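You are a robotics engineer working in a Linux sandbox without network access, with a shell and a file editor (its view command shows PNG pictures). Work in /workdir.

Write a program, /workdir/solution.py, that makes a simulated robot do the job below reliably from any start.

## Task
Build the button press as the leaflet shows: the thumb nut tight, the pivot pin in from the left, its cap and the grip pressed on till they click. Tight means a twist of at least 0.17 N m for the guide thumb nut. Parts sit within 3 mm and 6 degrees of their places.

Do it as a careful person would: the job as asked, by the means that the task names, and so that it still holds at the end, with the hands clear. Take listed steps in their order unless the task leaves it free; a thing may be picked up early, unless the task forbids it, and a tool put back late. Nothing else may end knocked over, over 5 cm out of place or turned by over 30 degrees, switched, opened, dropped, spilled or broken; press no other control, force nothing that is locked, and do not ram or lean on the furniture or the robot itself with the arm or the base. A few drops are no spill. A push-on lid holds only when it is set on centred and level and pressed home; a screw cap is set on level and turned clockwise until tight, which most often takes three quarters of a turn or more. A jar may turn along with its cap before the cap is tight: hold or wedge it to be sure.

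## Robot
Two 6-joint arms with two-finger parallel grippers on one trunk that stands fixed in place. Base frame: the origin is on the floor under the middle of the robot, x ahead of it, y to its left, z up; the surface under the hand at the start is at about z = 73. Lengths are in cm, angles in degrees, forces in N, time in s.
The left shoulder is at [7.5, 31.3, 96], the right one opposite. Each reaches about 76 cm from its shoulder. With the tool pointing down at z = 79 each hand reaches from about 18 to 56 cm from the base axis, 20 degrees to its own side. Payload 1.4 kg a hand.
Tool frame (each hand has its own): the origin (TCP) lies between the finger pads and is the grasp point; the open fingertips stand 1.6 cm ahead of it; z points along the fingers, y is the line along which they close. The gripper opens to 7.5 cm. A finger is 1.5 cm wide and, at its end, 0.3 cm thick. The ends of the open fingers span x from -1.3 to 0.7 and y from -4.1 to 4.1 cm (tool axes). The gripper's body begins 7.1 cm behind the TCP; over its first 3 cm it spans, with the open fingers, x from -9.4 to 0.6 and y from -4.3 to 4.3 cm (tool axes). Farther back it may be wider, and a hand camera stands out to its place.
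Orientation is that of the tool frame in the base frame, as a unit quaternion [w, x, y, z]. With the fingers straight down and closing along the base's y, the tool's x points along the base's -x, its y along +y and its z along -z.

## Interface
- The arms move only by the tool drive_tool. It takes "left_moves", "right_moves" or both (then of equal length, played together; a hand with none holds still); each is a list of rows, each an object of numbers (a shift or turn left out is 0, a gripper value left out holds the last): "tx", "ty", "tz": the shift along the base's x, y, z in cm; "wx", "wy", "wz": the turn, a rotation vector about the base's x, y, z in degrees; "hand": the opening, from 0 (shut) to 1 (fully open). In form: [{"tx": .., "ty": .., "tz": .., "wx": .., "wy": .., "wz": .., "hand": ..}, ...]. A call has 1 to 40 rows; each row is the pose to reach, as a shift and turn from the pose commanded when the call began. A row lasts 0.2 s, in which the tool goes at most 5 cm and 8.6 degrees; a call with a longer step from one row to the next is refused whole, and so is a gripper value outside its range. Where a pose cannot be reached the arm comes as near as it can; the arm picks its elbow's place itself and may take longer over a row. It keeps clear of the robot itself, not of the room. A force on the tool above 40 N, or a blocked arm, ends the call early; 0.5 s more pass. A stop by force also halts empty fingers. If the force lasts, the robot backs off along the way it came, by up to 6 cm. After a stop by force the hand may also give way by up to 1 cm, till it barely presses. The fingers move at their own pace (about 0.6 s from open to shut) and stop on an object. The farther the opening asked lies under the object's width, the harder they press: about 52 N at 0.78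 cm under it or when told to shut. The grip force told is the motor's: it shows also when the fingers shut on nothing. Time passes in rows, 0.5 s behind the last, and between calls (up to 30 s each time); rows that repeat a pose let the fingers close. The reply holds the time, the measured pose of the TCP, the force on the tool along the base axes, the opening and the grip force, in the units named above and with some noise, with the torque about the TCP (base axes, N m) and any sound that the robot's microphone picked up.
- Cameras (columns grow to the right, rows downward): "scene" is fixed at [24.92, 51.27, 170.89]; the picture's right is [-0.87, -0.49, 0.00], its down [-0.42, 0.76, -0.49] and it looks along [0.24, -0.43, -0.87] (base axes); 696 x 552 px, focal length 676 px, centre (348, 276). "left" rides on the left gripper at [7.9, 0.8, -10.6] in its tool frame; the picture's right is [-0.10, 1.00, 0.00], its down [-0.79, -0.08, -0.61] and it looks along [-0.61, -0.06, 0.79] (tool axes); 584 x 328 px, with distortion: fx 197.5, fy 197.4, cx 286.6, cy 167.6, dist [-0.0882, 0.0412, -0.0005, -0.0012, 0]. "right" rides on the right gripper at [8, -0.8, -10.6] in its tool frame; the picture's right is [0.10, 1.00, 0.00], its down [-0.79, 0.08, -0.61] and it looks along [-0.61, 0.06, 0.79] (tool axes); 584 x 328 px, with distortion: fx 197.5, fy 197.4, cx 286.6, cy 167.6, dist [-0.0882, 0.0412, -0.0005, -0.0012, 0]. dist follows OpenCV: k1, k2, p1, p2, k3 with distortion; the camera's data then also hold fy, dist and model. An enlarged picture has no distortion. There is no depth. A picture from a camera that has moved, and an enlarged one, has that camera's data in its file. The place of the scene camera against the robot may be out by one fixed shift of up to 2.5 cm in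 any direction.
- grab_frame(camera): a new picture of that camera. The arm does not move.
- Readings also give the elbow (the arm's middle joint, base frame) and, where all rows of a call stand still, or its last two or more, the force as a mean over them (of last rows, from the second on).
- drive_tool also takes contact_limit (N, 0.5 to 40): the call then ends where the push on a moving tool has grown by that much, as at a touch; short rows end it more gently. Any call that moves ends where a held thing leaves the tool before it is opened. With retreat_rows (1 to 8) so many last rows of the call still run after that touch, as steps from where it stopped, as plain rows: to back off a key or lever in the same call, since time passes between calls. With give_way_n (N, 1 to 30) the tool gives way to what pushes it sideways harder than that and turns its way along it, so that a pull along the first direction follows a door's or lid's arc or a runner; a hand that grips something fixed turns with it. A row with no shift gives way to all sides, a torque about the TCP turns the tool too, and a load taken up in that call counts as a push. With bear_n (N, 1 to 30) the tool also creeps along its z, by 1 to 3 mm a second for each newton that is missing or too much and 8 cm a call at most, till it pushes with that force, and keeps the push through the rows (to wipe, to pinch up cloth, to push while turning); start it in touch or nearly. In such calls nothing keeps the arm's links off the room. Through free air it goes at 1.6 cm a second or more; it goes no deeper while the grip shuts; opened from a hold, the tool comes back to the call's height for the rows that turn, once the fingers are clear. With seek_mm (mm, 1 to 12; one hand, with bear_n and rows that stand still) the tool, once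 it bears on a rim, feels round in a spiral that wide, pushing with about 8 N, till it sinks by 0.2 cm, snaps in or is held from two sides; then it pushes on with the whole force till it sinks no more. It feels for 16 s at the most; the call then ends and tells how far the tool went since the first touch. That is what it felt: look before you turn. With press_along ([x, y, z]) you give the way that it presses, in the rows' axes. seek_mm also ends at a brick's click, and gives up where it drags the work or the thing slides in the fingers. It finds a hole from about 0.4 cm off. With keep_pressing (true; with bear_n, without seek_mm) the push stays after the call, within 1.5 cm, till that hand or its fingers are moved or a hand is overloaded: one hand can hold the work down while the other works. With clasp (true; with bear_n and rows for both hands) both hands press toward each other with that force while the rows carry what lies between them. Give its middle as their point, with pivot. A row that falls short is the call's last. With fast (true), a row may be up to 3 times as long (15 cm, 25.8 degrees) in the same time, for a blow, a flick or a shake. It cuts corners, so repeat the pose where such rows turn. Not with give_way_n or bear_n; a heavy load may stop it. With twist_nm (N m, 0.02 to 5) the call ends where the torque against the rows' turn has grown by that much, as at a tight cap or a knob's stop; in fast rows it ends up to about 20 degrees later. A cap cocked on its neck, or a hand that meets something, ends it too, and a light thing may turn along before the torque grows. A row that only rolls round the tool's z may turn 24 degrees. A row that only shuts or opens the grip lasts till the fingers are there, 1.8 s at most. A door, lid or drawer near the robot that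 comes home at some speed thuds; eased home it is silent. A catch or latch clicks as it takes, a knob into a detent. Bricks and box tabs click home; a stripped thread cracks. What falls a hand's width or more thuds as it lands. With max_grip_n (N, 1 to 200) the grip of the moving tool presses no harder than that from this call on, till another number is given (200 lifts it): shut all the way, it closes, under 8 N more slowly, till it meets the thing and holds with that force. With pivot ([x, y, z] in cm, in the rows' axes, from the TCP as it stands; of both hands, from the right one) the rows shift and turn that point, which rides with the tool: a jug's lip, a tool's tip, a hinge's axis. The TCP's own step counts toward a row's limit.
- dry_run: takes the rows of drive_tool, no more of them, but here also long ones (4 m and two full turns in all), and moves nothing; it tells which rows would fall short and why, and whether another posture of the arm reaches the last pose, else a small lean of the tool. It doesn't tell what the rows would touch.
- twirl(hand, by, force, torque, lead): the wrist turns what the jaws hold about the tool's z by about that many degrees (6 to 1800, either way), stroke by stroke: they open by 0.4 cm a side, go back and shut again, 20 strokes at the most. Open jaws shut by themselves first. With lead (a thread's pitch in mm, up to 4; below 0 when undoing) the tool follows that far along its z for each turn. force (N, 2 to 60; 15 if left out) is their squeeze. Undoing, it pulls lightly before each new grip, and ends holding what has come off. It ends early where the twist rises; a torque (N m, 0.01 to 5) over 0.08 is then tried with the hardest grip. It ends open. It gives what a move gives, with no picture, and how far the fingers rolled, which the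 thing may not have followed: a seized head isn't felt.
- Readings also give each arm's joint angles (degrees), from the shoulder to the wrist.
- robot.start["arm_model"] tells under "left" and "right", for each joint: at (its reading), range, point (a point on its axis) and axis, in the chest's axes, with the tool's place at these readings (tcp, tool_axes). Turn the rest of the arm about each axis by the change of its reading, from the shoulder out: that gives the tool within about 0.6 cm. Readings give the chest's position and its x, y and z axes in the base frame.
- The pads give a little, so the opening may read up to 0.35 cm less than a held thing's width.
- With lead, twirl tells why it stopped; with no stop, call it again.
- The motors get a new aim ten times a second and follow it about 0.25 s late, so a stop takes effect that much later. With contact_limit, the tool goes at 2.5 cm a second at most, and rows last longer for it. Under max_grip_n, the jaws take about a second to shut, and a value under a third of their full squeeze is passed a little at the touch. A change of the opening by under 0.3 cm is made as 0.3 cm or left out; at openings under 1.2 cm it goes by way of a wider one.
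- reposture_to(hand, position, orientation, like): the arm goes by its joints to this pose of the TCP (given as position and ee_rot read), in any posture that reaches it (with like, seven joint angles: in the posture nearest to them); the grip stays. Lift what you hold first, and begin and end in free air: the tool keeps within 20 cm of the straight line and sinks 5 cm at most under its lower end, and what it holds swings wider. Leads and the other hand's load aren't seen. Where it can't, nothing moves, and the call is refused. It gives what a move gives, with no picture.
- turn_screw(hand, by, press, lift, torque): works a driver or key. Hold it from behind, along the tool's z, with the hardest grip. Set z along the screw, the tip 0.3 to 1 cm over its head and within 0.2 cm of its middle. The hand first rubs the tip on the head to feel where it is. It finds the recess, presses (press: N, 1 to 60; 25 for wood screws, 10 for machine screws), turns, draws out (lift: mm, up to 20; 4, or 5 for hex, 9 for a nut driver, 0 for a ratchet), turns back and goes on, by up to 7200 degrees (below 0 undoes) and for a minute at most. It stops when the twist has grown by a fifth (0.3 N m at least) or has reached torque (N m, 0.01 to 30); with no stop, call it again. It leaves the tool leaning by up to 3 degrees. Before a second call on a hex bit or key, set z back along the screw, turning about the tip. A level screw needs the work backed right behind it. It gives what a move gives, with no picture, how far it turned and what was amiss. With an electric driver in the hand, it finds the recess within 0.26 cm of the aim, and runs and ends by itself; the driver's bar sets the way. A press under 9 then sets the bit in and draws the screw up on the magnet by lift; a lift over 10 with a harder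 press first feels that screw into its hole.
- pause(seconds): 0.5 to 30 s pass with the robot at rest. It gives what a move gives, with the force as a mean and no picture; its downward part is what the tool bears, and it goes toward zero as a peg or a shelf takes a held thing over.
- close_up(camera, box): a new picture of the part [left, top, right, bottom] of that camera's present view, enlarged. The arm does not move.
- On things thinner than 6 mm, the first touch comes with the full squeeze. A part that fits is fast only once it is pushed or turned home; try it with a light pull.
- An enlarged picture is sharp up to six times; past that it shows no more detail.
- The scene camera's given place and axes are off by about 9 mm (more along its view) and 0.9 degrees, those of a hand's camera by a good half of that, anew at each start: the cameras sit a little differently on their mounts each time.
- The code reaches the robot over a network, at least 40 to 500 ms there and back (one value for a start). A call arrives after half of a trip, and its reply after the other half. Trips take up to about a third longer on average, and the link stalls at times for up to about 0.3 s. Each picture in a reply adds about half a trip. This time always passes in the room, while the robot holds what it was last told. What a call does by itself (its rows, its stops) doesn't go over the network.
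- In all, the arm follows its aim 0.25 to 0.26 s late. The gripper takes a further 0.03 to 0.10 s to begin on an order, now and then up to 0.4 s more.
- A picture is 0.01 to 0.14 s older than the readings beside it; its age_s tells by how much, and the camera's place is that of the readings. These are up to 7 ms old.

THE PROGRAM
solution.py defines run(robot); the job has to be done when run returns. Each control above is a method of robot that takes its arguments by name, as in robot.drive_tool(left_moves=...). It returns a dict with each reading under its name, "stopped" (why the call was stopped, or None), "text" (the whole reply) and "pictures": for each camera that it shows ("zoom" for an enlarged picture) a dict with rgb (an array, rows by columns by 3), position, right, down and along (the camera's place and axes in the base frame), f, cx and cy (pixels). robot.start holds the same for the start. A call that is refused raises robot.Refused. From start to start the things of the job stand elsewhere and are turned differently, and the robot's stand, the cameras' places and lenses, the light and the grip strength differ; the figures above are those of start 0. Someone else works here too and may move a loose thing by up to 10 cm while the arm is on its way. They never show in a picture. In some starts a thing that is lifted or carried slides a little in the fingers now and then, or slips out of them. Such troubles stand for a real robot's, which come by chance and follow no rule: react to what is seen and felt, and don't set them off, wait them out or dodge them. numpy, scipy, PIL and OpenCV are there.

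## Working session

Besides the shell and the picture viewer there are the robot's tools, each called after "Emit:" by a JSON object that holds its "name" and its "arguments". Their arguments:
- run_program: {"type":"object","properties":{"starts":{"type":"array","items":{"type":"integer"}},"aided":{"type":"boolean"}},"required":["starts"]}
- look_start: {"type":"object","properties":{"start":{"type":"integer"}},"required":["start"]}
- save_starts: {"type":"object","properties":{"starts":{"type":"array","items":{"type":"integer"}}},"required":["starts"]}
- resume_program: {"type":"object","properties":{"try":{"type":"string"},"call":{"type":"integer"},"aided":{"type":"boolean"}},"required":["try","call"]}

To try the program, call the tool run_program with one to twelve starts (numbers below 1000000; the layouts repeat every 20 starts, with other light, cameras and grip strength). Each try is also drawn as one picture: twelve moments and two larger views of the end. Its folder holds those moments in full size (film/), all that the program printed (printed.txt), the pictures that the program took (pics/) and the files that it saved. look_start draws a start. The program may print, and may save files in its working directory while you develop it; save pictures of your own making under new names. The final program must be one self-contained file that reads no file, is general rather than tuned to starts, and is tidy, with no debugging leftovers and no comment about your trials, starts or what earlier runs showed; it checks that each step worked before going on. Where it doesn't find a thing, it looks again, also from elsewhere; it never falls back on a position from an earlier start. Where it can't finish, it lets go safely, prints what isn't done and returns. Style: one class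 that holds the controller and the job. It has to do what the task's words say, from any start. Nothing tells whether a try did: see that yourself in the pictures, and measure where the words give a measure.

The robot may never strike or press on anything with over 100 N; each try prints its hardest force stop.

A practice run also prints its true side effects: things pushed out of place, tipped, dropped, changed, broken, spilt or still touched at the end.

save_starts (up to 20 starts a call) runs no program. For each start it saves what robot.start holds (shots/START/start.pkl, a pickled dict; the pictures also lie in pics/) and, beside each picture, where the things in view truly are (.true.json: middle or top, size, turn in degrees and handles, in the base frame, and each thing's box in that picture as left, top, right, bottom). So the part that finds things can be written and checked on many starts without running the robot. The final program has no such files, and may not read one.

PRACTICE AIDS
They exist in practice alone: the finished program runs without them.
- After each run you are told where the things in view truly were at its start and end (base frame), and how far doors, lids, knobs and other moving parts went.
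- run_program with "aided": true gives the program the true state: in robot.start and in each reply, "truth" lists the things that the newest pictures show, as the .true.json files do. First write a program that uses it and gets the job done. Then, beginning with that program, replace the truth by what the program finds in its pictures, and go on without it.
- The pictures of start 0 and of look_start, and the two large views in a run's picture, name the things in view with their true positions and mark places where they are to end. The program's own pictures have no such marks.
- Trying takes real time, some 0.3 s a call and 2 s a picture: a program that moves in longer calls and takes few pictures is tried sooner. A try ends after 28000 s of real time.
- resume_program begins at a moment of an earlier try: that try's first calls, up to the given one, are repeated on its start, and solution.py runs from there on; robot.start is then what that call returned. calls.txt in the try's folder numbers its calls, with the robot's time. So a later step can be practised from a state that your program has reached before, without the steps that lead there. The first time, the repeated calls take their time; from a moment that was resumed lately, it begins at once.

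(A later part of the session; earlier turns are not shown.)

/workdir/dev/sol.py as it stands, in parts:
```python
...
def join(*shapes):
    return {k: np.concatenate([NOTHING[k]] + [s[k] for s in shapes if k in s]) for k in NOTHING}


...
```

Emit:
{"name": "run_program", "arguments": {"starts": [239,240,241,242,243,244,245,246,247,248,249,250], "aided": false}}

```text
start 239: the program ran to its end; ended at 1870 s after 1064 calls; force stops 0; side effects: none; picture: runs/065_start239/film.png
truly, at the start (base frame, cm): press frame middle [41.7, -12.4, 85.1], turned 168.0 degrees; lower die middle [61.4, 9.6, 76.4], turned -81.0 degrees; guide bush middle [39.7, 4.0, 74.8], turned -93.0 degrees; return spring middle [34.8, 3.8, 74.2], turned 170.0 degrees; press ram middle [40.5, 27.2, 78.0], turned -113.0 degrees; press lever middle [41.2, -38.8, 74.0], turned 21.0 degrees; pivot pin middle [60.5, 15.0, 77.0], turned -81.0 degrees; edge guide middle [69.0, -23.4, 74.1], turned -55.0 degrees; pivot cap middle [51.3, -32.2, 73.8], turned -121.0 degrees; lever grip middle [53.2, -45.6, 74.4], turned 103.0 degrees; guide thumb nut middle [59.7, -33.7, 73.9], turned 80.0 degrees; pink coat button middle [61.2, 48.2, 74.2], turned 146.0 degrees; blue coat button middle [61.3, 52.5, 74.2], turned -82.0 degrees
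truly, at the end (base frame, cm): press frame middle [49.7, -7.1, 85.1], turned -88.0 degrees; lower die middle [45.4, -5.5, 78.9], turned 16.0 degrees; guide bush middle [45.3, -5.5, 89.5], turned -95.0 degrees; return spring middle [45.3, -5.5, 92.5], turned 121.0 degrees; press ram middle [45.4, -5.5, 89.7], turned -160.0 degrees; press lever middle [43.4, -5.7, 95.7], turned -88.0 degrees; pivot pin middle [50.9, -5.2, 95.7], turned 2.0 degrees; edge guide middle [45.6, -11.8, 79.8], turned -88.0 degrees; pivot cap middle [51.1, -8.2, 95.7], turned -178.0 degrees; lever grip middle [34.4, -6.1, 95.6], turned -88.0 degrees; guide thumb nut middle [45.7, -12.1, 80.2], turned -52.0 degrees
Trying again, as the nut slipped out of the right hand
The press is built.

start 240: the program ran to its end; ended at 1994 s after 967 calls; force stops 0; side effects: none; picture: runs/065_start240/film.png
truly, at the start (base frame, cm): press frame middle [53.7, 4.1, 85.1], turned -170.0 degrees; lower die middle [50.7, 23.6, 76.4], turned -101.0 degrees; guide bush middle [65.9, 26.4, 74.8], turned -135.0 degrees; return spring middle [32.4, 13.0, 74.2], turned -112.0 degrees; press ram middle [35.1, 36.2, 78.0], turned 2.0 degrees; press lever middle [40.7, -22.8, 74.0], turned -1.0 degrees; pivot pin middle [51.8, 29.0, 77.0], turned -101.0 degrees; edge guide middle [58.5, -18.9, 74.1], turned -127.0 degrees; pivot cap middle [46.7, -23.6, 73.8], turned -147.0 degrees; lever grip middle [43.1, -39.2, 74.4], turned 68.0 degrees; guide thumb nut middle [49.5, -29.1, 73.9], turned 0.0 degrees; die block middle [51.8, 29.0, 74.6], turned -101.0 degrees
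truly, at the end (base frame, cm): press frame middle [46.4, -6.8, 85.1], turned -82.0 degrees; lower die middle [42.0, -5.6, 78.9], turned -155.0 degrees; guide bush middle [41.9, -5.6, 89.5], turned -155.0 degrees; return spring middle [41.9, -5.6, 92.5], turned -161.0 degrees; press ram middle [41.9, -5.6, 89.7], turned -77.0 degrees; press lever middle [40.0, -6.0, 95.7], turned -82.0 degrees; pivot pin middle [47.4, -4.8, 95.7], turned -172.0 degrees; edge guide middle [42.7, -11.9, 79.8], turned -82.0 degrees; pivot cap middle [47.8, -7.7, 95.7], turned -172.0 degrees; lever grip middle [31.1, -7.2, 95.6], turned 112.0 degrees; guide thumb nut middle [42.8, -12.2, 80.2], turned 27.0 degrees
The press is built.

start 241: the program ran to its end; ended at 1642 s after 945 calls; force stops 0; side effects: none; picture: runs/065_start241/film.png
truly, at the start (base frame, cm): press frame middle [51.7, -5.7, 85.1], turned -13.0 degrees; lower die middle [53.2, 13.9, 76.4], turned -87.0 degrees; guide bush middle [45.1, 13.9, 74.8], turned -98.0 degrees; return spring middle [61.7, 10.2, 74.2], turned 133.0 degrees; press ram middle [41.1, 29.5, 78.0], turned -163.0 degrees; press lever middle [35.7, -30.1, 74.0], turned 11.0 degrees; pivot pin middle [53.0, 19.4, 77.0], turned -87.0 degrees; edge guide middle [73.7, -26.5, 74.1], turned -77.0 degrees; pivot cap middle [52.7, -29.3, 73.8], turned 89.0 degrees; lever grip middle [46.2, -32.4, 74.4], turned 27.0 degrees; guide thumb nut middle [61.5, -23.9, 73.9], turned -149.0 degrees; pink coat button middle [61.2, 53.2, 74.2], turned 146.0 degrees; blue coat button middle [61.3, 57.5, 74.2], turned -82.0 degrees
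truly, at the end (base frame, cm): press frame middle [47.6, -6.8, 85.1], turned -84.0 degrees; lower die middle [43.2, -5.5, 78.9], turned 47.0 degrees; guide bush middle [43.1, -5.5, 89.5], turned -140.0 degrees; return spring middle [43.1, -5.4, 92.5], turned 106.0 degrees; press ram middle [43.1, -5.5, 89.7], turned 144.0 degrees; press lever middle [41.2, -5.7, 95.7], turned -84.0 degrees; pivot pin middle [48.7, -4.8, 95.7], turned 6.0 degrees; edge guide middle [43.9, -11.7, 79.8], turned -84.0 degrees; pivot cap middle [49.0, -7.7, 95.7], turned 6.0 degrees; lever grip middle [32.3, -6.7, 95.6], turned -84.0 degrees; guide thumb nut middle [43.9, -12.1, 80.2], turned -105.0 degrees
The press is built.

start 242: the program ran to its end; ended at 1889 s after 1183 calls; force stops 0; side effects: none; picture: runs/065_start242/film.png
truly, at the start (base frame, cm): press frame middle [55.3, -4.8, 85.1], turned -90.0 degrees; lower die middle [60.2, 15.4, 76.4], turned -63.0 degrees; guide bush middle [36.0, 6.5, 74.8], turned -124.0 degrees; return spring middle [46.9, 12.0, 74.2], turned -127.0 degrees; press ram middle [37.9, 29.9, 78.0], turned -144.0 degrees; press lever middle [43.3, -29.5, 74.0], turned 17.0 degrees; pivot pin middle [57.7, 20.2, 77.0], turned -63.0 degrees; edge guide middle [33.1, -31.0, 74.1], turned 118.0 degrees; pivot cap middle [65.2, -19.9, 73.8], turned -95.0 degrees; lever grip middle [56.0, -34.9, 74.4], turned 178.0 degrees; guide thumb nut middle [50.7, -23.4, 73.9], turned -113.0 degrees; die block middle [57.7, 20.2, 74.6], turned -63.0 degrees; torn waist middle [39.0, -76.0, 74.7], turned -90.0 degrees; new waist middle [50.0, -76.0, 74.7], turned -90.0 degrees
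truly, at the end (base frame, cm): press frame middle [47.2, -5.2, 85.1], turned -86.0 degrees; lower die middle [42.9, -3.7, 78.9], turned -59.0 degrees; guide bush middle [42.8, -3.7, 89.5], turned -117.0 degrees; return spring middle [42.8, -3.7, 92.5], turned -128.0 degrees; press ram middle [42.8, -3.7, 89.7], turned 175.0 degrees; press lever middle [40.9, -3.9, 95.7], turned -86.0 degrees; pivot pin middle [48.4, -3.2, 95.7], turned 4.0 degrees; edge guide middle [43.3, -10.1, 79.8], turned -87.0 degrees; pivot cap middle [48.6, -6.2, 95.7], turned -176.0 degrees; lever grip middle [31.9, -4.6, 95.6], turned -87.0 degrees; guide thumb nut middle [43.3, -10.3, 80.2], turned -102.0 degrees
Trying again, as the guide slipped out of the right hand
Trying again, as the bush slipped out of the left hand
The press is built.

start 243: the program ran to its end; ended at 1764 s after 1114 calls; force stops 0; side effects: none; picture: runs/065_start243/film.png
truly, at the start (base frame, cm): press frame middle [49.3, -12.7, 85.1], turned -87.0 degrees; lower die middle [45.3, 7.1, 76.4], turned -87.0 degrees; guide bush middle [34.0, 21.4, 74.8], turned -100.0 degrees; return spring middle [29.9, -4.2, 74.2], turned 41.0 degrees; press ram middle [52.9, 21.7, 78.0], turned 144.0 degrees; press lever middle [34.8, -25.6, 74.0], turned -2.0 degrees; pivot pin middle [45.1, 12.6, 77.0], turned -87.0 degrees; edge guide middle [39.9, -54.3, 74.1], turned -12.0 degrees; pivot cap middle [49.3, -30.1, 73.8], turned 38.0 degrees; lever grip middle [56.9, -38.7, 74.4], turned 19.0 degrees; guide thumb nut middle [32.7, -42.9, 73.9], turned -13.0 degrees; pink coat button middle [56.2, 48.2, 74.2], turned 146.0 degrees; blue coat button middle [56.3, 52.5, 74.2], turned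 -82.0 degrees; die block middle [45.1, 12.6, 74.6], turned -87.0 degrees; black coat button middle [60.5, 48.1, 74.2], turned 12.0 degrees; teal coat button middle [60.3, 52.4, 74.2], turned -28.0 degrees
truly, at the end (base frame, cm): press frame middle [49.3, -12.7, 85.1], turned -87.0 degrees; lower die middle [45.0, -11.2, 78.9], turned 26.0 degrees; guide bush middle [44.9, -11.2, 89.5], turned -93.0 degrees; return spring middle [44.9, -11.1, 92.5], turned -11.0 degrees; press ram middle [44.9, -11.2, 89.7], turned 106.0 degrees; press lever middle [43.0, -11.3, 95.7], turned -87.0 degrees; pivot pin middle [50.5, -10.8, 95.7], turned 3.0 degrees; edge guide middle [45.2, -17.4, 79.8], turned -88.0 degrees; pivot cap middle [50.7, -13.8, 95.7], turned 3.0 degrees; lever grip middle [34.0, -11.7, 95.6], turned -92.0 degrees; guide thumb nut middle [45.3, -17.8, 80.2], turned -57.0 degrees
The press is built.

start 244: the program ran to its end; ended at 1858 s after 1051 calls; force stops 0; side effects: none; picture: runs/065_start244/film.png
truly, at the start (base frame, cm): press frame middle [52.7, -7.7, 85.1], turned 168.0 degrees; lower die middle [55.6, 12.5, 76.4], turned -73.0 degrees; guide bush middle [37.9, 23.2, 74.8], turned -123.0 degrees; return spring middle [35.0, 4.1, 74.2], turned -68.0 degrees; press ram middle [67.5, 24.3, 78.0], turned -103.0 degrees; press lever middle [36.9, -27.3, 74.0], turned 2.0 degrees; pivot pin middle [53.9, 17.8, 77.0], turned -73.0 degrees; edge guide middle [72.0, -46.7, 74.1], turned 36.0 degrees; pivot cap middle [54.9, -26.8, 73.8], turned 25.0 degrees; lever grip middle [58.3, -35.4, 74.4], turned -27.0 degrees; guide thumb nut middle [45.7, -26.8, 73.9], turned -115.0 degrees
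truly, at the end (base frame, cm): press frame middle [46.2, -8.0, 85.1], turned -87.0 degrees; lower die middle [41.8, -6.4, 78.9], turned 60.0 degrees; guide bush middle [41.9, -6.5, 89.5], turned -125.0 degrees; return spring middle [41.8, -6.5, 92.5], turned -26.0 degrees; press ram middle [41.8, -6.5, 89.7], turned -141.0 degrees; press lever middle [39.9, -6.6, 95.7], turned -87.0 degrees; pivot pin middle [47.4, -6.0, 95.7], turned 3.0 degrees; edge guide middle [42.2, -12.7, 79.8], turned -87.0 degrees; pivot cap middle [47.6, -9.0, 95.7], turned 3.0 degrees; lever grip middle [30.9, -7.1, 95.6], turned -87.0 degrees; guide thumb nut middle [42.2, -13.0, 80.2], turned 172.0 degrees
The press is built.

start 245: the program ran to its end; ended at 2493 s after 1324 calls; force stops 0; side effects: none; picture: runs/065_start245/film.png
truly, at the start (base frame, cm): press frame middle [63.6, -10.0, 85.1], turned -15.0 degrees; lower die middle [61.2, 9.7, 76.4], turned -84.0 degrees; guide bush middle [33.8, 4.1, 74.8], turned -1.0 degrees; return spring middle [36.3, 32.0, 74.2], turned 33.0 degrees; press ram middle [46.9, 33.1, 78.0], turned -10.0 degrees; press lever middle [42.7, -19.4, 74.0], turned -5.0 degrees; pivot pin middle [60.6, 15.1, 77.0], turned -84.0 degrees; edge guide middle [52.9, -29.7, 74.1], turned -59.0 degrees; pivot cap middle [35.1, -29.2, 73.8], turned 150.0 degrees; lever grip middle [38.6, -41.7, 74.4], turned -132.0 degrees; guide thumb nut middle [43.2, -34.5, 73.9], turned -172.0 degrees; pink coat button middle [61.2, 58.2, 74.2], turned 146.0 degrees
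truly, at the end (base frame, cm): press frame middle [47.5, -9.1, 85.1], turned -82.0 degrees; lower die middle [43.0, -7.9, 78.9], turned 19.0 degrees; guide bush middle [42.9, -7.9, 89.5], turned -42.0 degrees; return spring middle [42.9, -7.8, 92.5], turned -14.0 degrees; press ram middle [42.9, -7.9, 89.7], turned -67.0 degrees; press lever middle [41.0, -8.2, 95.7], turned -82.0 degrees; pivot pin middle [48.5, -7.1, 95.7], turned 8.0 degrees; edge guide middle [43.9, -14.1, 79.8], turned -83.0 degrees; pivot cap middle [48.9, -10.0, 95.7], turned 9.0 degrees; lever grip middle [32.1, -9.5, 95.6], turned 101.0 degrees; guide thumb nut middle [43.9, -14.5, 80.2], turned -154.0 degrees
The press is built.

start 246: the program ran to its end; ended at 1877 s after 1017 calls; force stops 0; side effects: none; picture: runs/065_start246/film.png
truly, at the start (base frame, cm): press frame middle [59.2, -26.2, 85.1], turned -12.0 degrees; lower die middle [55.7, 4.3, 76.4], turned -79.0 degrees; guide bush middle [41.4, 5.5, 74.8], turned 66.0 degrees; return spring middle [28.6, -5.5, 74.2], turned 37.0 degrees; press ram middle [46.2, 13.4, 78.0], turned 60.0 degrees; press lever middle [35.6, -31.1, 74.0], turned 3.0 degrees; pivot pin middle [54.7, 9.7, 77.0], turned -79.0 degrees; edge guide middle [66.3, -48.2, 74.1], turned -58.0 degrees; pivot cap middle [41.0, -17.9, 73.8], turned -30.0 degrees; lever grip middle [37.1, -48.1, 74.4], turned -71.0 degrees; guide thumb nut middle [52.3, -43.8, 73.9], turned 140.0 degrees; pink coat button middle [56.2, 43.2, 74.2], turned 146.0 degrees; blue coat button middle [56.3, 47.5, 74.2], turned -82.0 degrees; black coat button middle [60.5, 43.1, 74.2], turned 12.0 degrees; teal coat button middle [60.3, 47.4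, 74.2], turned -28.0 degrees; shallow button tray middle [60.5, 47.5, 73.8], turned -90.0 degrees
truly, at the end (base frame, cm): press frame middle [46.5, -11.6, 85.1], turned -85.0 degrees; lower die middle [42.1, -10.3, 78.9], turned -92.0 degrees; guide bush middle [42.0, -10.3, 89.5], turned 24.0 degrees; return spring middle [42.0, -10.3, 92.5], turned -10.0 degrees; press ram middle [42.0, -10.3, 89.7], turned 35.0 degrees; press lever middle [40.1, -10.4, 95.7], turned -85.0 degrees; pivot pin middle [47.6, -9.6, 95.7], turned 5.0 degrees; edge guide middle [42.6, -16.5, 79.8], turned -85.0 degrees; pivot cap middle [47.9, -12.6, 95.7], turned 5.0 degrees; lever grip middle [31.1, -11.3, 95.6], turned -86.0 degrees; guide thumb nut middle [42.6, -16.8, 80.2], turned 176.0 degrees
The press is built.

start 247: the program ran to its end; ended at 1873 s after 1143 calls; force stops 0; side effects: none; picture: runs/065_start247/film.png
truly, at the start (base frame, cm): press frame middle [62.1, -14.6, 85.1], turned -94.0 degrees; lower die middle [44.4, 2.3, 76.4], turned -109.0 degrees; guide bush middle [41.7, 24.5, 74.8], turned 120.0 degrees; return spring middle [43.9, -10.9, 74.2], turned -163.0 degrees; press ram middle [55.9, 24.8, 78.0], turned 96.0 degrees; press lever middle [43.7, -34.9, 74.0], turned 4.0 degrees; pivot pin middle [46.3, 7.5, 77.0], turned -109.0 degrees; edge guide middle [67.7, -38.6, 74.1], turned -23.0 degrees; pivot cap middle [45.4, -21.1, 73.8], turned 81.0 degrees; lever grip middle [55.1, -44.2, 74.4], turned 36.0 degrees; guide thumb nut middle [54.9, -32.3, 73.9], turned -132.0 degrees; die block middle [46.3, 7.5, 74.6], turned -109.0 degrees; torn waist middle [44.0, -81.0, 74.7], turned -90.0 degrees
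truly, at the end (base frame, cm): press frame middle [47.5, -14.9, 85.1], turned -87.0 degrees; lower die middle [43.2, -13.5, 78.9], turned 15.0 degrees; guide bush middle [43.1, -13.4, 89.5], turned 104.0 degrees; return spring middle [43.0, -13.3, 92.5], turned -143.0 degrees; press ram middle [43.1, -13.4, 89.7], turned 95.0 degrees; press lever middle [41.2, -13.6, 95.7], turned -86.0 degrees; pivot pin middle [48.7, -12.9, 95.7], turned 3.0 degrees; edge guide middle [43.5, -19.8, 79.8], turned -87.0 degrees; pivot cap middle [48.9, -15.9, 95.7], turned -177.0 degrees; lever grip middle [32.2, -14.2, 95.6], turned 95.0 degrees; guide thumb nut middle [43.6, -20.0, 80.2], turned 56.0 degrees
Trying again, as the frame has been moved
Trying again, as the ram slipped out of the left hand
Trying again, as the ram slipped out of the left hand
The press is built.

start 248: the program ran to its end; ended at 2513 s after 1447 calls; force stops 0; side effects: none; picture: runs/065_start248/film.png
truly, at the start (base frame, cm): press frame middle [53.9, 0.5, 85.1], turned -90.0 degrees; lower die middle [53.8, 25.8, 76.4], turned -57.0 degrees; guide bush middle [68.0, 18.2, 74.8], turned 65.0 degrees; return spring middle [33.0, 36.1, 74.2], turned -37.0 degrees; press ram middle [43.0, 35.0, 78.0], turned 120.0 degrees; press lever middle [34.7, -15.4, 74.0], turned 28.0 degrees; pivot pin middle [50.9, 30.4, 77.0], turned -57.0 degrees; edge guide middle [55.4, -22.5, 74.1], turned -77.0 degrees; pivot cap middle [61.3, -16.2, 73.8], turned 31.0 degrees; lever grip middle [42.0, -30.2, 74.4], turned 123.0 degrees; guide thumb nut middle [45.2, -18.1, 73.9], turned -73.0 degrees; die block middle [50.9, 30.4, 74.6], turned -57.0 degrees
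truly, at the end (base frame, cm): press frame middle [45.8, -6.6, 85.1], turned -92.0 degrees; lower die middle [41.6, -4.7, 78.9], turned -104.0 degrees; guide bush middle [41.5, -4.6, 89.5], turned 36.0 degrees; return spring middle [41.4, -4.6, 92.5], turned -83.0 degrees; press ram middle [41.5, -4.6, 89.7], turned 63.0 degrees; press lever middle [39.6, -4.7, 95.7], turned -92.0 degrees; pivot pin middle [47.1, -4.8, 95.7], turned -2.0 degrees; edge guide middle [41.3, -11.0, 79.8], turned -92.0 degrees; pivot cap middle [47.0, -7.7, 95.7], turned -2.0 degrees; lever grip middle [30.6, -4.4, 95.6], turned -93.0 degrees; guide thumb nut middle [41.3, -11.2, 80.2], turned -12.0 degrees
Trying again, as the lever does not sit well
Trying again, as the pin sticks
Trying again, as there was no way to take the pin
Trying again, as there was no way to take the pin
Trying again, as the grip is not fast
The press is built.

start 249: the program ran to its end; ended at 1767 s after 1051 calls; force stops 0; side effects: none; picture: runs/065_start249/film.png
truly, at the start (base frame, cm): press frame middle [62.0, -15.2, 85.1], turned -19.0 degrees; lower die middle [51.5, 6.7, 76.4], turned -73.0 degrees; guide bush middle [36.7, 31.6, 74.8], turned -108.0 degrees; return spring middle [37.0, 15.2, 74.2], turned -69.0 degrees; press ram middle [32.7, 25.1, 78.0], turned -40.0 degrees; press lever middle [37.0, -31.6, 74.0], turned -13.0 degrees; pivot pin middle [49.8, 12.0, 77.0], turned -73.0 degrees; edge guide middle [61.1, -42.3, 74.1], turned -95.0 degrees; pivot cap middle [44.8, -9.8, 73.8], turned 96.0 degrees; lever grip middle [53.1, -51.1, 74.4], turned 3.0 degrees; guide thumb nut middle [56.3, -33.6, 73.9], turned 155.0 degrees; die block middle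 [49.8, 12.0, 74.6], turned -73.0 degrees
truly, at the end (base frame, cm): press frame middle [47.4, -10.7, 85.1], turned -85.0 degrees; lower die middle [43.0, -9.4, 78.9], turned 42.0 degrees; guide bush middle [43.0, -9.4, 89.5], turned -99.0 degrees; return spring middle [42.9, -9.5, 92.5], turned -122.0 degrees; press ram middle [42.9, -9.4, 89.7], turned -74.0 degrees; press lever middle [41.1, -9.5, 95.7], turned -85.0 degrees; pivot pin middle [48.6, -8.6, 95.7], turned 5.0 degrees; edge guide middle [43.7, -15.6, 79.8], turned -85.0 degrees; pivot cap middle [48.8, -11.6, 95.7], turned -174.0 degrees; lever grip middle [32.1, -10.3, 95.6], turned 97.0 degrees; guide thumb nut middle [43.7, -15.9, 80.2], turned 179.0 degrees
The press is built.

start 250: the program ran to its end; ended at 2113 s after 1011 calls; force stops 0; side effects: none; picture: runs/065_start250/film.png
truly, at the start (base frame, cm): press frame middle [60.0, -12.8, 85.1], turned -9.0 degrees; lower die middle [55.7, 10.9, 76.4], turned -82.0 degrees; guide bush middle [39.9, 30.4, 74.8], turned 153.0 degrees; return spring middle [42.3, 12.7, 74.2], turned 146.0 degrees; press ram middle [32.1, 29.3, 78.0], turned -123.0 degrees; press lever middle [34.5, -27.6, 74.0], turned 0.0 degrees; pivot pin middle [54.9, 16.4, 77.0], turned -82.0 degrees; edge guide middle [42.1, -13.2, 74.1], turned -92.0 degrees; pivot cap middle [31.7, -5.8, 73.8], turned -27.0 degrees; lever grip middle [45.9, -31.4, 74.4], turned -54.0 degrees; guide thumb nut middle [40.9, -22.7, 73.9], turned 36.0 degrees; die block middle [54.9, 16.4, 74.6], turned -82.0 degrees
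truly, at the end (base frame, cm): press frame middle [48.9, -9.4, 85.1], turned -88.0 degrees; lower die middle [44.6, -7.8, 78.9], turned 39.0 degrees; guide bush middle [44.5, -7.8, 89.5], turned 122.0 degrees; return spring middle [44.5, -7.8, 92.5], turned 118.0 degrees; press ram middle [44.5, -7.8, 89.7], turned -166.0 degrees; press lever middle [42.6, -7.9, 95.7], turned -88.0 degrees; pivot pin middle [50.1, -7.5, 95.7], turned 2.0 degrees; edge guide middle [44.8, -14.1, 79.8], turned -88.0 degrees; pivot cap middle [50.2, -10.5, 95.7], turned 2.0 degrees; lever grip middle [33.6, -8.2, 95.6], turned -93.0 degrees; guide thumb nut middle [44.8, -14.4, 80.2], turned 135.0 degrees
The press is built.
```

```bash
cd /workdir; cp solution.py /tmp/solution_065.py; cp -r src /tmp/src_065; ls runs/065_start248 runs/065_start248/film; ls runs/065_start248/pics | wc -l; head -5 runs/065_start248/calls.txt | cut -c1-300; grep -c . runs/065_start248/calls.txt; grep -i "heard\|snap\|click\|torque" runs/065_start248/calls.txt | cut -c1-250 | head; sed -n 579,668p solution.py
```

```text
runs/065_start248:
calls.txt
film
film.png
pics
printed.txt
solution.py

runs/065_start248/film:
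00_0s.png
01_59s.png
02_126s.png
03_231s.png
04_360s.png
05_552s.png
06_857s.png
07_1061s.png
08_1322s.png
09_1626s.png
10_2107s.png
11_2513s.png
1552
1 4.1 s drive_tool
2 9.5 s drive_tool
3 9.7 s close_up
4 17.6 s close_up
5 19.5 s close_up
1447
# ---------------------------------------------------------------- the press and its parts
# Frame axes: origin on the table under the ram, x to the right and y to the back of the press.

TABLE, TABLE_FRONT = 73., 30.
WORK_AREA = np.array([(x, y, TABLE) for x in range(32, 75, 2) for y in range(-60, 43, 2)])
WOOD = (-9, 12.5), (-6, 14.5), (.38, 3.5)
PLATE = (-4.5, 10), (-3.5, 13), (3.5, 5.7)
ARM = (-1.95, 1.95), (-2.1, 7.37), (14.5, 17.5)
CHEEK = (.89, 1.95), (3.62, 7.37), (17.5, 24.2)
STOP = (-.89, .89), (4.35, 7.37), (17.5, 21.73)
COLUMN = (-1.95, 1.95), (7.25, 12.5), (5.7, 17.5)
PIVOT = np.array([0, 5.5, 22.87])
STUD = np.array([6.64, 0, 7.85])
DOWEL = np.array([8.83, 0, 6.68])
FRAME_MIDDLE = np.array([1.75, 4.25, 0])


def frame_shape():
    (_, side), (nose, _), (under, top) = ARM
    (slot, _), (front, back), (_, crown) = CHEEK
    deck, (near, far) = PLATE[2][1], COLUMN[1]
    shapes = [brick(*PLATE), block(*np.array(WOOD) + [.06, -.06]), block(*ARM), block(*STOP),
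              wire([(-side, front, top), (-side, nose, top), (side, nose, top), (side, front, top)]),
              wire([(-side, near - .5, under), (-side, nose, under), (side, nose, under), (side, near - .5, under)]),
              wire(loop(*STOP[:2], STOP[2][1])), ring(1.04, (0, 0, top)), ring(.64, (0, 0, deck)),
              hull([(x, y, z) for x in (.1 - side, side - .1) for y, z in
                    [(near + .1, deck), (far - .1, deck), (far - .5, 13.5), (9.8, top - .7), (near + .1, top)]])]
    shapes += [lathe([(r, deck), (r, at[2])], (at[0], 0, 0)) for r, at in ((.27, STUD), (.3, DOWEL))]
    for s in (-1, 1):
        x = sorted((s * slot, s * side))
        shapes += [block(x, *CHEEK[1:]), wire(loop(x, CHEEK[1], crown)),
                   wire([(s * side, nose, under), (s * side, nose, top)]),
                   wire([(x[0], front, crown), (x[0], front, top), (x[1], front, top), (x[1], front, crown)]),
                   wire([(s * side, back, top), (s * side, back, crown)]),
                   wire([(s * slot, back, STOP[2][1]), (s * slot, back, crown)]),
                   ring(.44, PIVOT + s * side * X, X), ring(.44, PIVOT + s * slot * X, X),
                   rod((s * (side - .5), near + .5, deck + .5), (s * (side - .5), near + .5, 12), .5)]
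    x, y, z = np.array(WOOD) + [.3, -.3]
    for level in z:
        corners = loop(x, y, level)
        shapes += [rod(a, b, .3) for a, b in zip(corners, corners[1:])]
    return join(*shapes)


FRAME_SHAPE = frame_shape()
FRAME_BOXES = [box_of(*WOOD), box_of(*PLATE), box_of(*ARM), box_of(*COLUMN), box_of(ARM[0], *CHEEK[1:]),
               post(.3, (5.7, STUD[2]), STUD[0]), post(.3, (5.7, DOWEL[2]), DOWEL[0])]

# A part's origin is its leading end: it goes to its seat along its own -z, the last depth cm inside something.
# width is what the fingers close on, and the fingertips stay above hold (in the part's z).
Part = namedtuple('Part', 'shape boxes height width hold seat depth spins')


def turned_part(profile, rings, posts, width, hold, seat, depth, smooth=False):
    shape = join(lathe(profile, smooth=smooth), *[ring(r, (0, 0, z)) for r, z in rings])
    return Part(shape, [post(r, z) for r, *z in posts], profile[-1][1], width, (0, 0, hold), seat, depth, None)


PARTS = {
    'die': turned_part([(.6, 0), (.6, 1.1), (1.2, 1.1), (1.2, 2.47), (1.05, 2.7)], [(.85, 2.71)],
                       [(.6, 0, 1.1), (1.2, 1.1, 2.7)], 2.4, 1.35, shift(0, 0, 4.6), 1.1),
    'guide': Part(join(brick((-3.8, 3.1), (-2.2, 2.2), (0, .54), .15), brick((-3.8, -3.09), (-2.2, 2.2), (.54, 2.16), .15),
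                       ring(.38, (0, 0, .54)), ring(.38, (2.2, 0, .54))),
                  [box_of((-3.8, 3.1), (-2.2, 2.2), (0, .54)), box_of((-3.8, -3.09), (-2.2, 2.2), (0, 2.16))],
                  2.16, 4.4, (-3.35, 0, .3), shift(STUD[0], 0, 5.7), 2.15, (0, 180)),
    'nut': turned_part([(.64, 0), (.64, .75), (1.265, .75), (1.265, 1.8), (1.17, 1.9)], [(.43, 1.91), (.33, -.01)],
                       [(.64, 0, .75), (1.265, .75, 1.9)], 2.53, .65, shift(STUD[0], 0, 6.24), 1.61),
    'bush': turned_part([(.9, 0), (.99, .1), (.99, 2.88), (1.4, 2.88), (1.4, 3.51), (1.325, 3.6)], [(.85, 3.61), (.75, -.01)],
                        [(1, 0, 2.88), (1.4, 2.88, 3.6)], 2.8, 2.2, shift(0, 0, 14.62), 2.88),
    'spring': Part(coil(.97, .26, [0, .55, 6.45, 7], [.11, .13, 2.27, 2.29]), [post(1.1, (0, 2.4))],
                   2.4, 2.2, (0, 0, .6), shift(0, 0, 18.22), 0., None),
    'ram': turned_part([(.54, 0), (.695, .2), (.695, 9), (1.3, 9), (1.3, 9.88), (1.2, 10)], [],
                       [(.7, 0, 9), (1.3, 9, 10)], 2.6, 8.5, shift(0, 0, 11.62), 9.7),
    'lever': Part(join(brick((-.8, .8), (-7.76, 1.8), (0, 2), .2), ring(.46, (.8, 0, 1), X), ring(.46, (-.8, 0, 1), X),
                       lathe([(.49, 7.76), (.49, 16.83), (.36, 17)], (0, 0, 1), -Y)),
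                  [box_of((-.8, .8), (-7.76, 1.8), (0, 2)), box_of((-.5, .5), (-17, -7.76), (.5, 1.5))],
                  2., 1.6, (0, -5.2, .45), shift(0, PIVOT[1], 21.8), 2.4, (90, -90)),
    'pin': turned_part([(.32, 0), (.4, .1), (.4, 5), (1.01, 5), (1.01, 6.29), (.9, 6.4)], [],
                       [(.4, 0, 5), (1.01, 5, 6.4)], 2.02, 5.15, along(-X, PIVOT + 3.05 * X), 5.),
    'cap': turned_part([(1.01, 0), (1.01, 1), (1, 1.45), (.8, 1.7)], [(.85, 1.71), (.42, -.01)], [(1.01, 0, 1.7)],
                       2.02, .3, along(X, PIVOT + 1.95 * X), 1.1, True),
    'grip': turned_part([(1.09, 0), (1.09, 4.03), (1.5, 4.86), (1.65, 5.54), (1.39, 6.61), (.58, 7.2)], [(.52, -.01)],
                        [(1.09, 0, 4.2), (1.6, 4.2, 7.2)], 2.18, 1.9, along(-Y, PIVOT - 13 * Y), 4., True)}

KNOB = PARTS['grip']._replace(width=3.3, hold=(0, 0, 4.4))  # the grip, held by its ball
PINCH = np.array([0, 0, .8])
MOST_LEAD = 9.6  # degrees; with a joint's aim farther ahead, the arm counts as blocked
FINGERTIP = np.array([0, 0, 1.6])
FIRM_TWIST = .3  # N m
```

View /workdir/runs/065_start248/film.png

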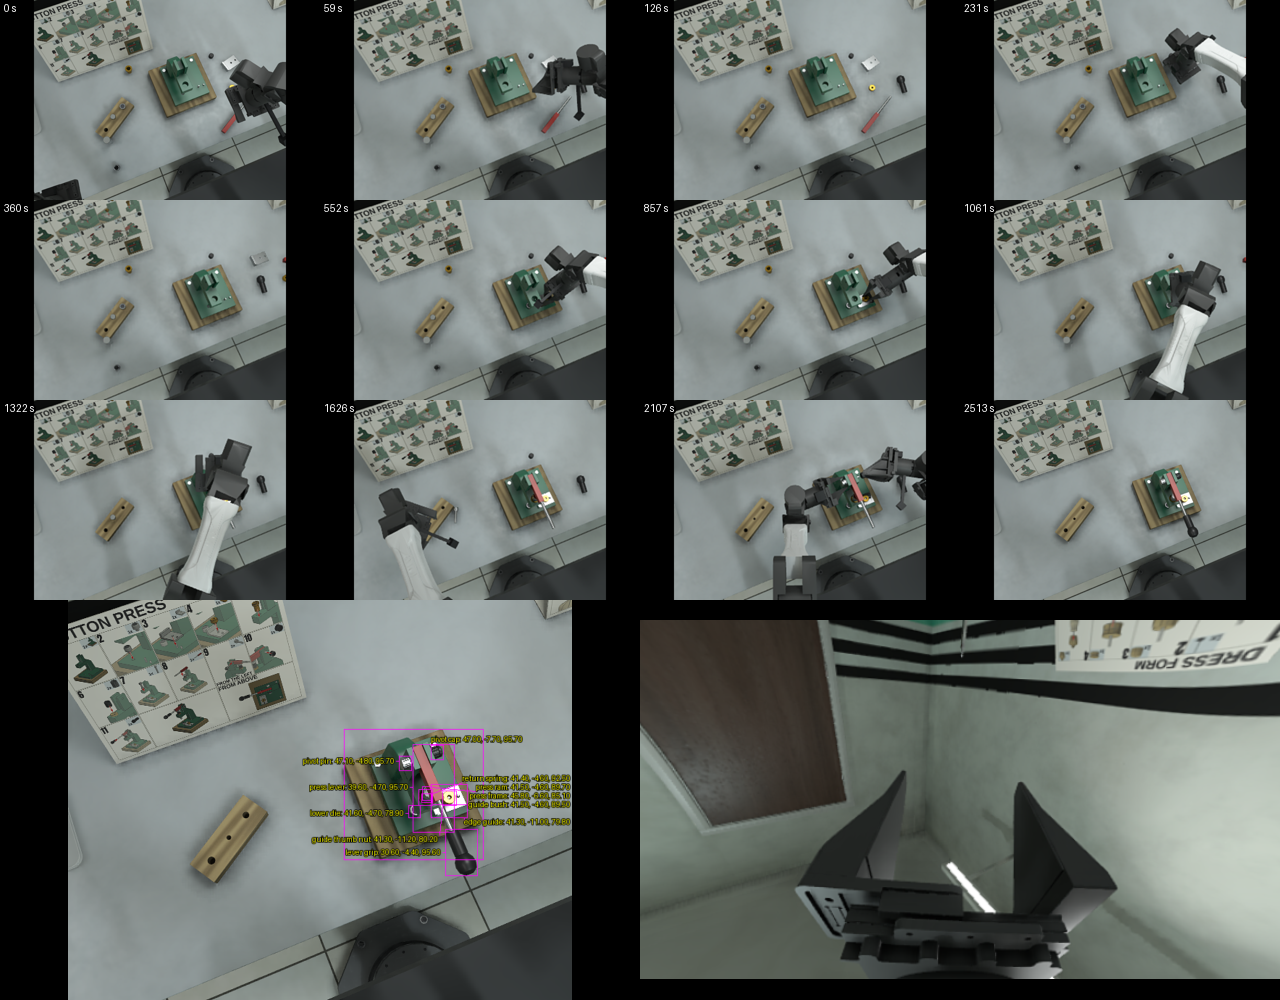

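```bash
cd /workdir/dev; cat > ends.py <<'E'
"""end states as printed by run_program: offsets of each part from its seat, in the frame's axes"""
import numpy as np,sys
names='frame die bush spring ram lever pin guide cap grip nut'.split()
seat=dict(frame=(1.75,4.25,85.1),die=(0,0,78.9),bush=(0,0,89.5),spring=(0,0,92.5),ram=(0,0,89.7),lever=(0,-2.05,95.7),pin=(-.1,5.5,95.7),
          guide=(6.29,0,79.8),cap=(2.82,5.5,95.7),grip=(0,-10.95,95.6),nut=(6.64,0,80.2))
def check(start,text):
    P=np.array(text.split(),float).reshape(11,4);S=np.array([seat[n] for n in names])
    best=None
    for yaw in P[0,3]+np.linspace(-.5,.5,21):   # the printed turn is rounded to a degree
        a=np.radians(yaw);R=np.array([[np.cos(a),-np.sin(a)],[np.sin(a),np.cos(a)]])
        L=(P[:,:2]-P[0,:2])@R+S[0,:2];e=np.c_[L,P[:,2]]-S
        c=(e[[1,2,6,10],:2]**2).sum()
        if best is None or c<best[0]: best=c,e
    d=np.linalg.norm(best[1],axis=1)*10
    t=[(P[i,3]-P[0,3]-o+90)%180-90 for i,o in((5,0),(6,90),(7,0),(8,90))]
    print(start,'mm:',' '.join(f'{n} {v:.1f}' for n,v in zip(names[1:],d[1:])),'| worst',names[d.argmax()],round(d.max(),1),'| deg',np.abs(t).max())
if __name__=='__main__':
    for line in open(sys.argv[1]):
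        if line.strip(): check(*line.split(':'))
E
cat > /tmp/ends65.txt <<'E'
239: 49.7 -7.1 85.1 -88 45.4 -5.5 78.9 16 45.3 -5.5 89.5 -95 45.3 -5.5 92.5 121 45.4 -5.5 89.7 -160 43.4 -5.7 95.7 -88 50.9 -5.2 95.7 2 45.6 -11.8 79.8 -88 51.1 -8.2 95.7 -178 34.4 -6.1 95.6 -88 45.7 -12.1 80.2 -52
240: 46.4 -6.8 85.1 -82 42.0 -5.6 78.9 -155 41.9 -5.6 89.5 -155 41.9 -5.6 92.5 -161 41.9 -5.6 89.7 -77 40.0 -6.0 95.7 -82 47.4 -4.8 95.7 -172 42.7 -11.9 79.8 -82 47.8 -7.7 95.7 -172 31.1 -7.2 95.6 112 42.8 -12.2 80.2 27
241: 47.6 -6.8 85.1 -84 43.2 -5.5 78.9 47 43.1 -5.5 89.5 -140 43.1 -5.4 92.5 106 43.1 -5.5 89.7 144 41.2 -5.7 95.7 -84 48.7 -4.8 95.7 6 43.9 -11.7 79.8 -84 49.0 -7.7 95.7 6 32.3 -6.7 95.6 -84 43.9 -12.1 80.2 -105
242: 47.2 -5.2 85.1 -86 42.9 -3.7 78.9 -59 42.8 -3.7 89.5 -117 42.8 -3.7 92.5 -128 42.8 -3.7 89.7 175 40.9 -3.9 95.7 -86 48.4 -3.2 95.7 4 43.3 -10.1 79.8 -87 48.6 -6.2 95.7 -176 31.9 -4.6 95.6 -87 43.3 -10.3 80.2 -102
243: 49.3 -12.7 85.1 -87 45.0 -11.2 78.9 26 44.9 -11.2 89.5 -93 44.9 -11.1 92.5 -11 44.9 -11.2 89.7 106 43.0 -11.3 95.7 -87 50.5 -10.8 95.7 3 45.2 -17.4 79.8 -88 50.7 -13.8 95.7 3 34.0 -11.7 95.6 -92 45.3 -17.8 80.2 -57
244: 46.2 -8.0 85.1 -87 41.8 -6.4 78.9 60 41.9 -6.5 89.5 -125 41.8 -6.5 92.5 -26 41.8 -6.5 89.7 -141 39.9 -6.6 95.7 -87 47.4 -6.0 95.7 3 42.2 -12.7 79.8 -87 47.6 -9.0 95.7 3 30.9 -7.1 95.6 -87 42.2 -13.0 80.2 172
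245: 47.5 -9.1 85.1 -82 43.0 -7.9 78.9 19 42.9 -7.9 89.5 -42 42.9 -7.8 92.5 -14 42.9 -7.9 89.7 -67 41.0 -8.2 95.7 -82 48.5 -7.1 95.7 8 43.9 -14.1 79.8 -83 48.9 -10.0 95.7 9 32.1 -9.5 95.6 101 43.9 -14.5 80.2 -154
246: 46.5 -11.6 85.1 -85 42.1 -10.3 78.9 -92 42.0 -10.3 89.5 24 42.0 -10.3 92.5 -10 42.0 -10.3 89.7 35 40.1 -10.4 95.7 -85 47.6 -9.6 95.7 5 42.6 -16.5 79.8 -85 47.9 -12.6 95.7 5 31.1 -11.3 95.6 -86 42.6 -16.8 80.2 176
247: 47.5 -14.9 85.1 -87 43.2 -13.5 78.9 15 43.1 -13.4 89.5 104 43.0 -13.3 92.5 -143 43.1 -13.4 89.7 95 41.2 -13.6 95.7 -86 48.7 -12.9 95.7 3 43.5 -19.8 79.8 -87 48.9 -15.9 95.7 -177 32.2 -14.2 95.6 95 43.6 -20.0 80.2 56
248: 45.8 -6.6 85.1 -92 41.6 -4.7 78.9 -104 41.5 -4.6 89.5 36 41.4 -4.6 92.5 -83 41.5 -4.6 89.7 63 39.6 -4.7 95.7 -92 47.1 -4.8 95.7 -2 41.3 -11.0 79.8 -92 47.0 -7.7 95.7 -2 30.6 -4.4 95.6 -93 41.3 -11.2 80.2 -12
249: 47.4 -10.7 85.1 -85 43.0 -9.4 78.9 42 43.0 -9.4 89.5 -99 42.9 -9.5 92.5 -122 42.9 -9.4 89.7 -74 41.1 -9.5 95.7 -85 48.6 -8.6 95.7 5 43.7 -15.6 79.8 -85 48.8 -11.6 95.7 -174 32.1 -10.3 95.6 97 43.7 -15.9 80.2 179
250: 48.9 -9.4 85.1 -88 44.6 -7.8 78.9 39 44.5 -7.8 89.5 122 44.5 -7.8 92.5 118 44.5 -7.8 89.7 -166 42.6 -7.9 95.7 -88 50.1 -7.5 95.7 2 44.8 -14.1 79.8 -88 50.2 -10.5 95.7 2 33.6 -8.2 95.6 -93 44.8 -14.4 80.2 135
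E
python ends.py /tmp/ends65.txt; cd ..; grep -n "heard" runs/064_start23[0-3]/log.txt | cut -c1-200 | head -20
python - <<'E'
import cv2,glob,numpy as np
ims=[]
for s in range(239,251):
    f=sorted(glob.glob(f'/workdir/runs/065_start{s}/film.png'))[0];im=cv2.imread(f)[600:1000,60:580].copy()
    cv2.putText(im,str(s),(12,385),0,.9,(0,255,255),2);ims.append(im)
cv2.imwrite('/tmp/a.png',np.vstack([np.hstack(ims[i:i+4]) for i in (0,4,8)]))
E
```

```text
239 mm: die 0.2 bush 0.9 spring 0.9 ram 0.2 lever 1.2 pin 0.2 guide 0.3 cap 1.4 grip 1.6 nut 0.8 | worst grip 1.6 | deg 0.0
240 mm: die 0.5 bush 0.6 spring 0.6 ram 0.6 lever 1.4 pin 0.0 guide 0.9 cap 0.2 grip 1.5 nut 0.2 | worst grip 1.5 | deg 0.0
241 mm: die 0.1 bush 0.9 spring 1.4 ram 0.9 lever 0.5 pin 0.6 guide 0.8 cap 0.5 grip 0.4 nut 0.2 | worst spring 1.4 | deg 0.0
242 mm: die 0.5 bush 0.5 spring 0.5 ram 0.5 lever 1.1 pin 1.0 guide 1.3 cap 0.9 grip 2.2 nut 0.6 | worst grip 2.2 | deg 1.0
243 mm: die 0.4 bush 0.7 spring 1.0 ram 0.7 lever 0.9 pin 0.5 guide 1.1 cap 1.4 grip 0.7 nut 0.2 | worst cap 1.4 | deg 1.0
244 mm: die 0.9 bush 0.6 spring 0.9 ram 0.9 lever 1.0 pin 1.0 guide 0.5 cap 1.0 grip 1.6 nut 0.8 | worst grip 1.6 | deg 0.0
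245 mm: die 0.6 bush 1.6 spring 2.0 ram 1.6 lever 0.3 pin 0.0 guide 0.6 cap 0.2 grip 1.8 nut 0.2 | worst spring 2.0 | deg 1.0
246 mm: die 0.7 bush 1.3 spring 1.3 ram 1.3 lever 0.4 pin 0.5 guide 0.7 cap 0.8 grip 1.4 nut 1.1 | worst grip 1.4 | deg 0.0
247 mm: die 1.0 bush 0.5 spring 1.9 ram 0.5 lever 1.1 pin 1.0 guide 1.1 cap 0.9 grip 1.2 nut 0.6 | worst spring 1.9 | deg 1.0
248 mm: die 0.5 bush 1.5 spring 2.4 ram 1.5 lever 1.2 pin 0.3 guide 0.7 cap 0.2 grip 2.3 nut 1.1 | worst spring 2.4 | deg 0.0
249 mm: die 0.3 bush 0.3 spring 1.7 ram 1.1 lever 1.5 pin 1.9 guide 1.0 cap 0.7 grip 1.1 nut 1.0 | worst pin 1.9 | deg 1.0
250 mm: die 0.1 bush 0.9 spring 0.9 ram 0.9 lever 0.7 pin 0.2 guide 0.2 cap 0.7 grip 0.7 nut 0.3 | worst bush 0.9 | deg 0.0
runs/064_start230/log.txt:542:   ! #916 drive_tool None ['heard: snap']
runs/064_start230/log.txt:595:   ! #994 drive_tool None ['heard: snap']
runs/064_start231/log.txt:509:   ! #893 drive_tool None ['heard: snap']
runs/064_start231/log.txt:568:   ! #987 drive_tool None ['heard: snap']
runs/064_start232/log.txt:507:   ! #890 drive_tool None ['heard: snap']
runs/064_start232/log.txt:562:   ! #973 drive_tool None ['heard: snap']
runs/064_start233/log.txt:550:   ! #1140 drive_tool None ['heard: snap']
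runs/064_start233/log.txt:602:   ! #1216 drive_tool None ['heard: snap']
```

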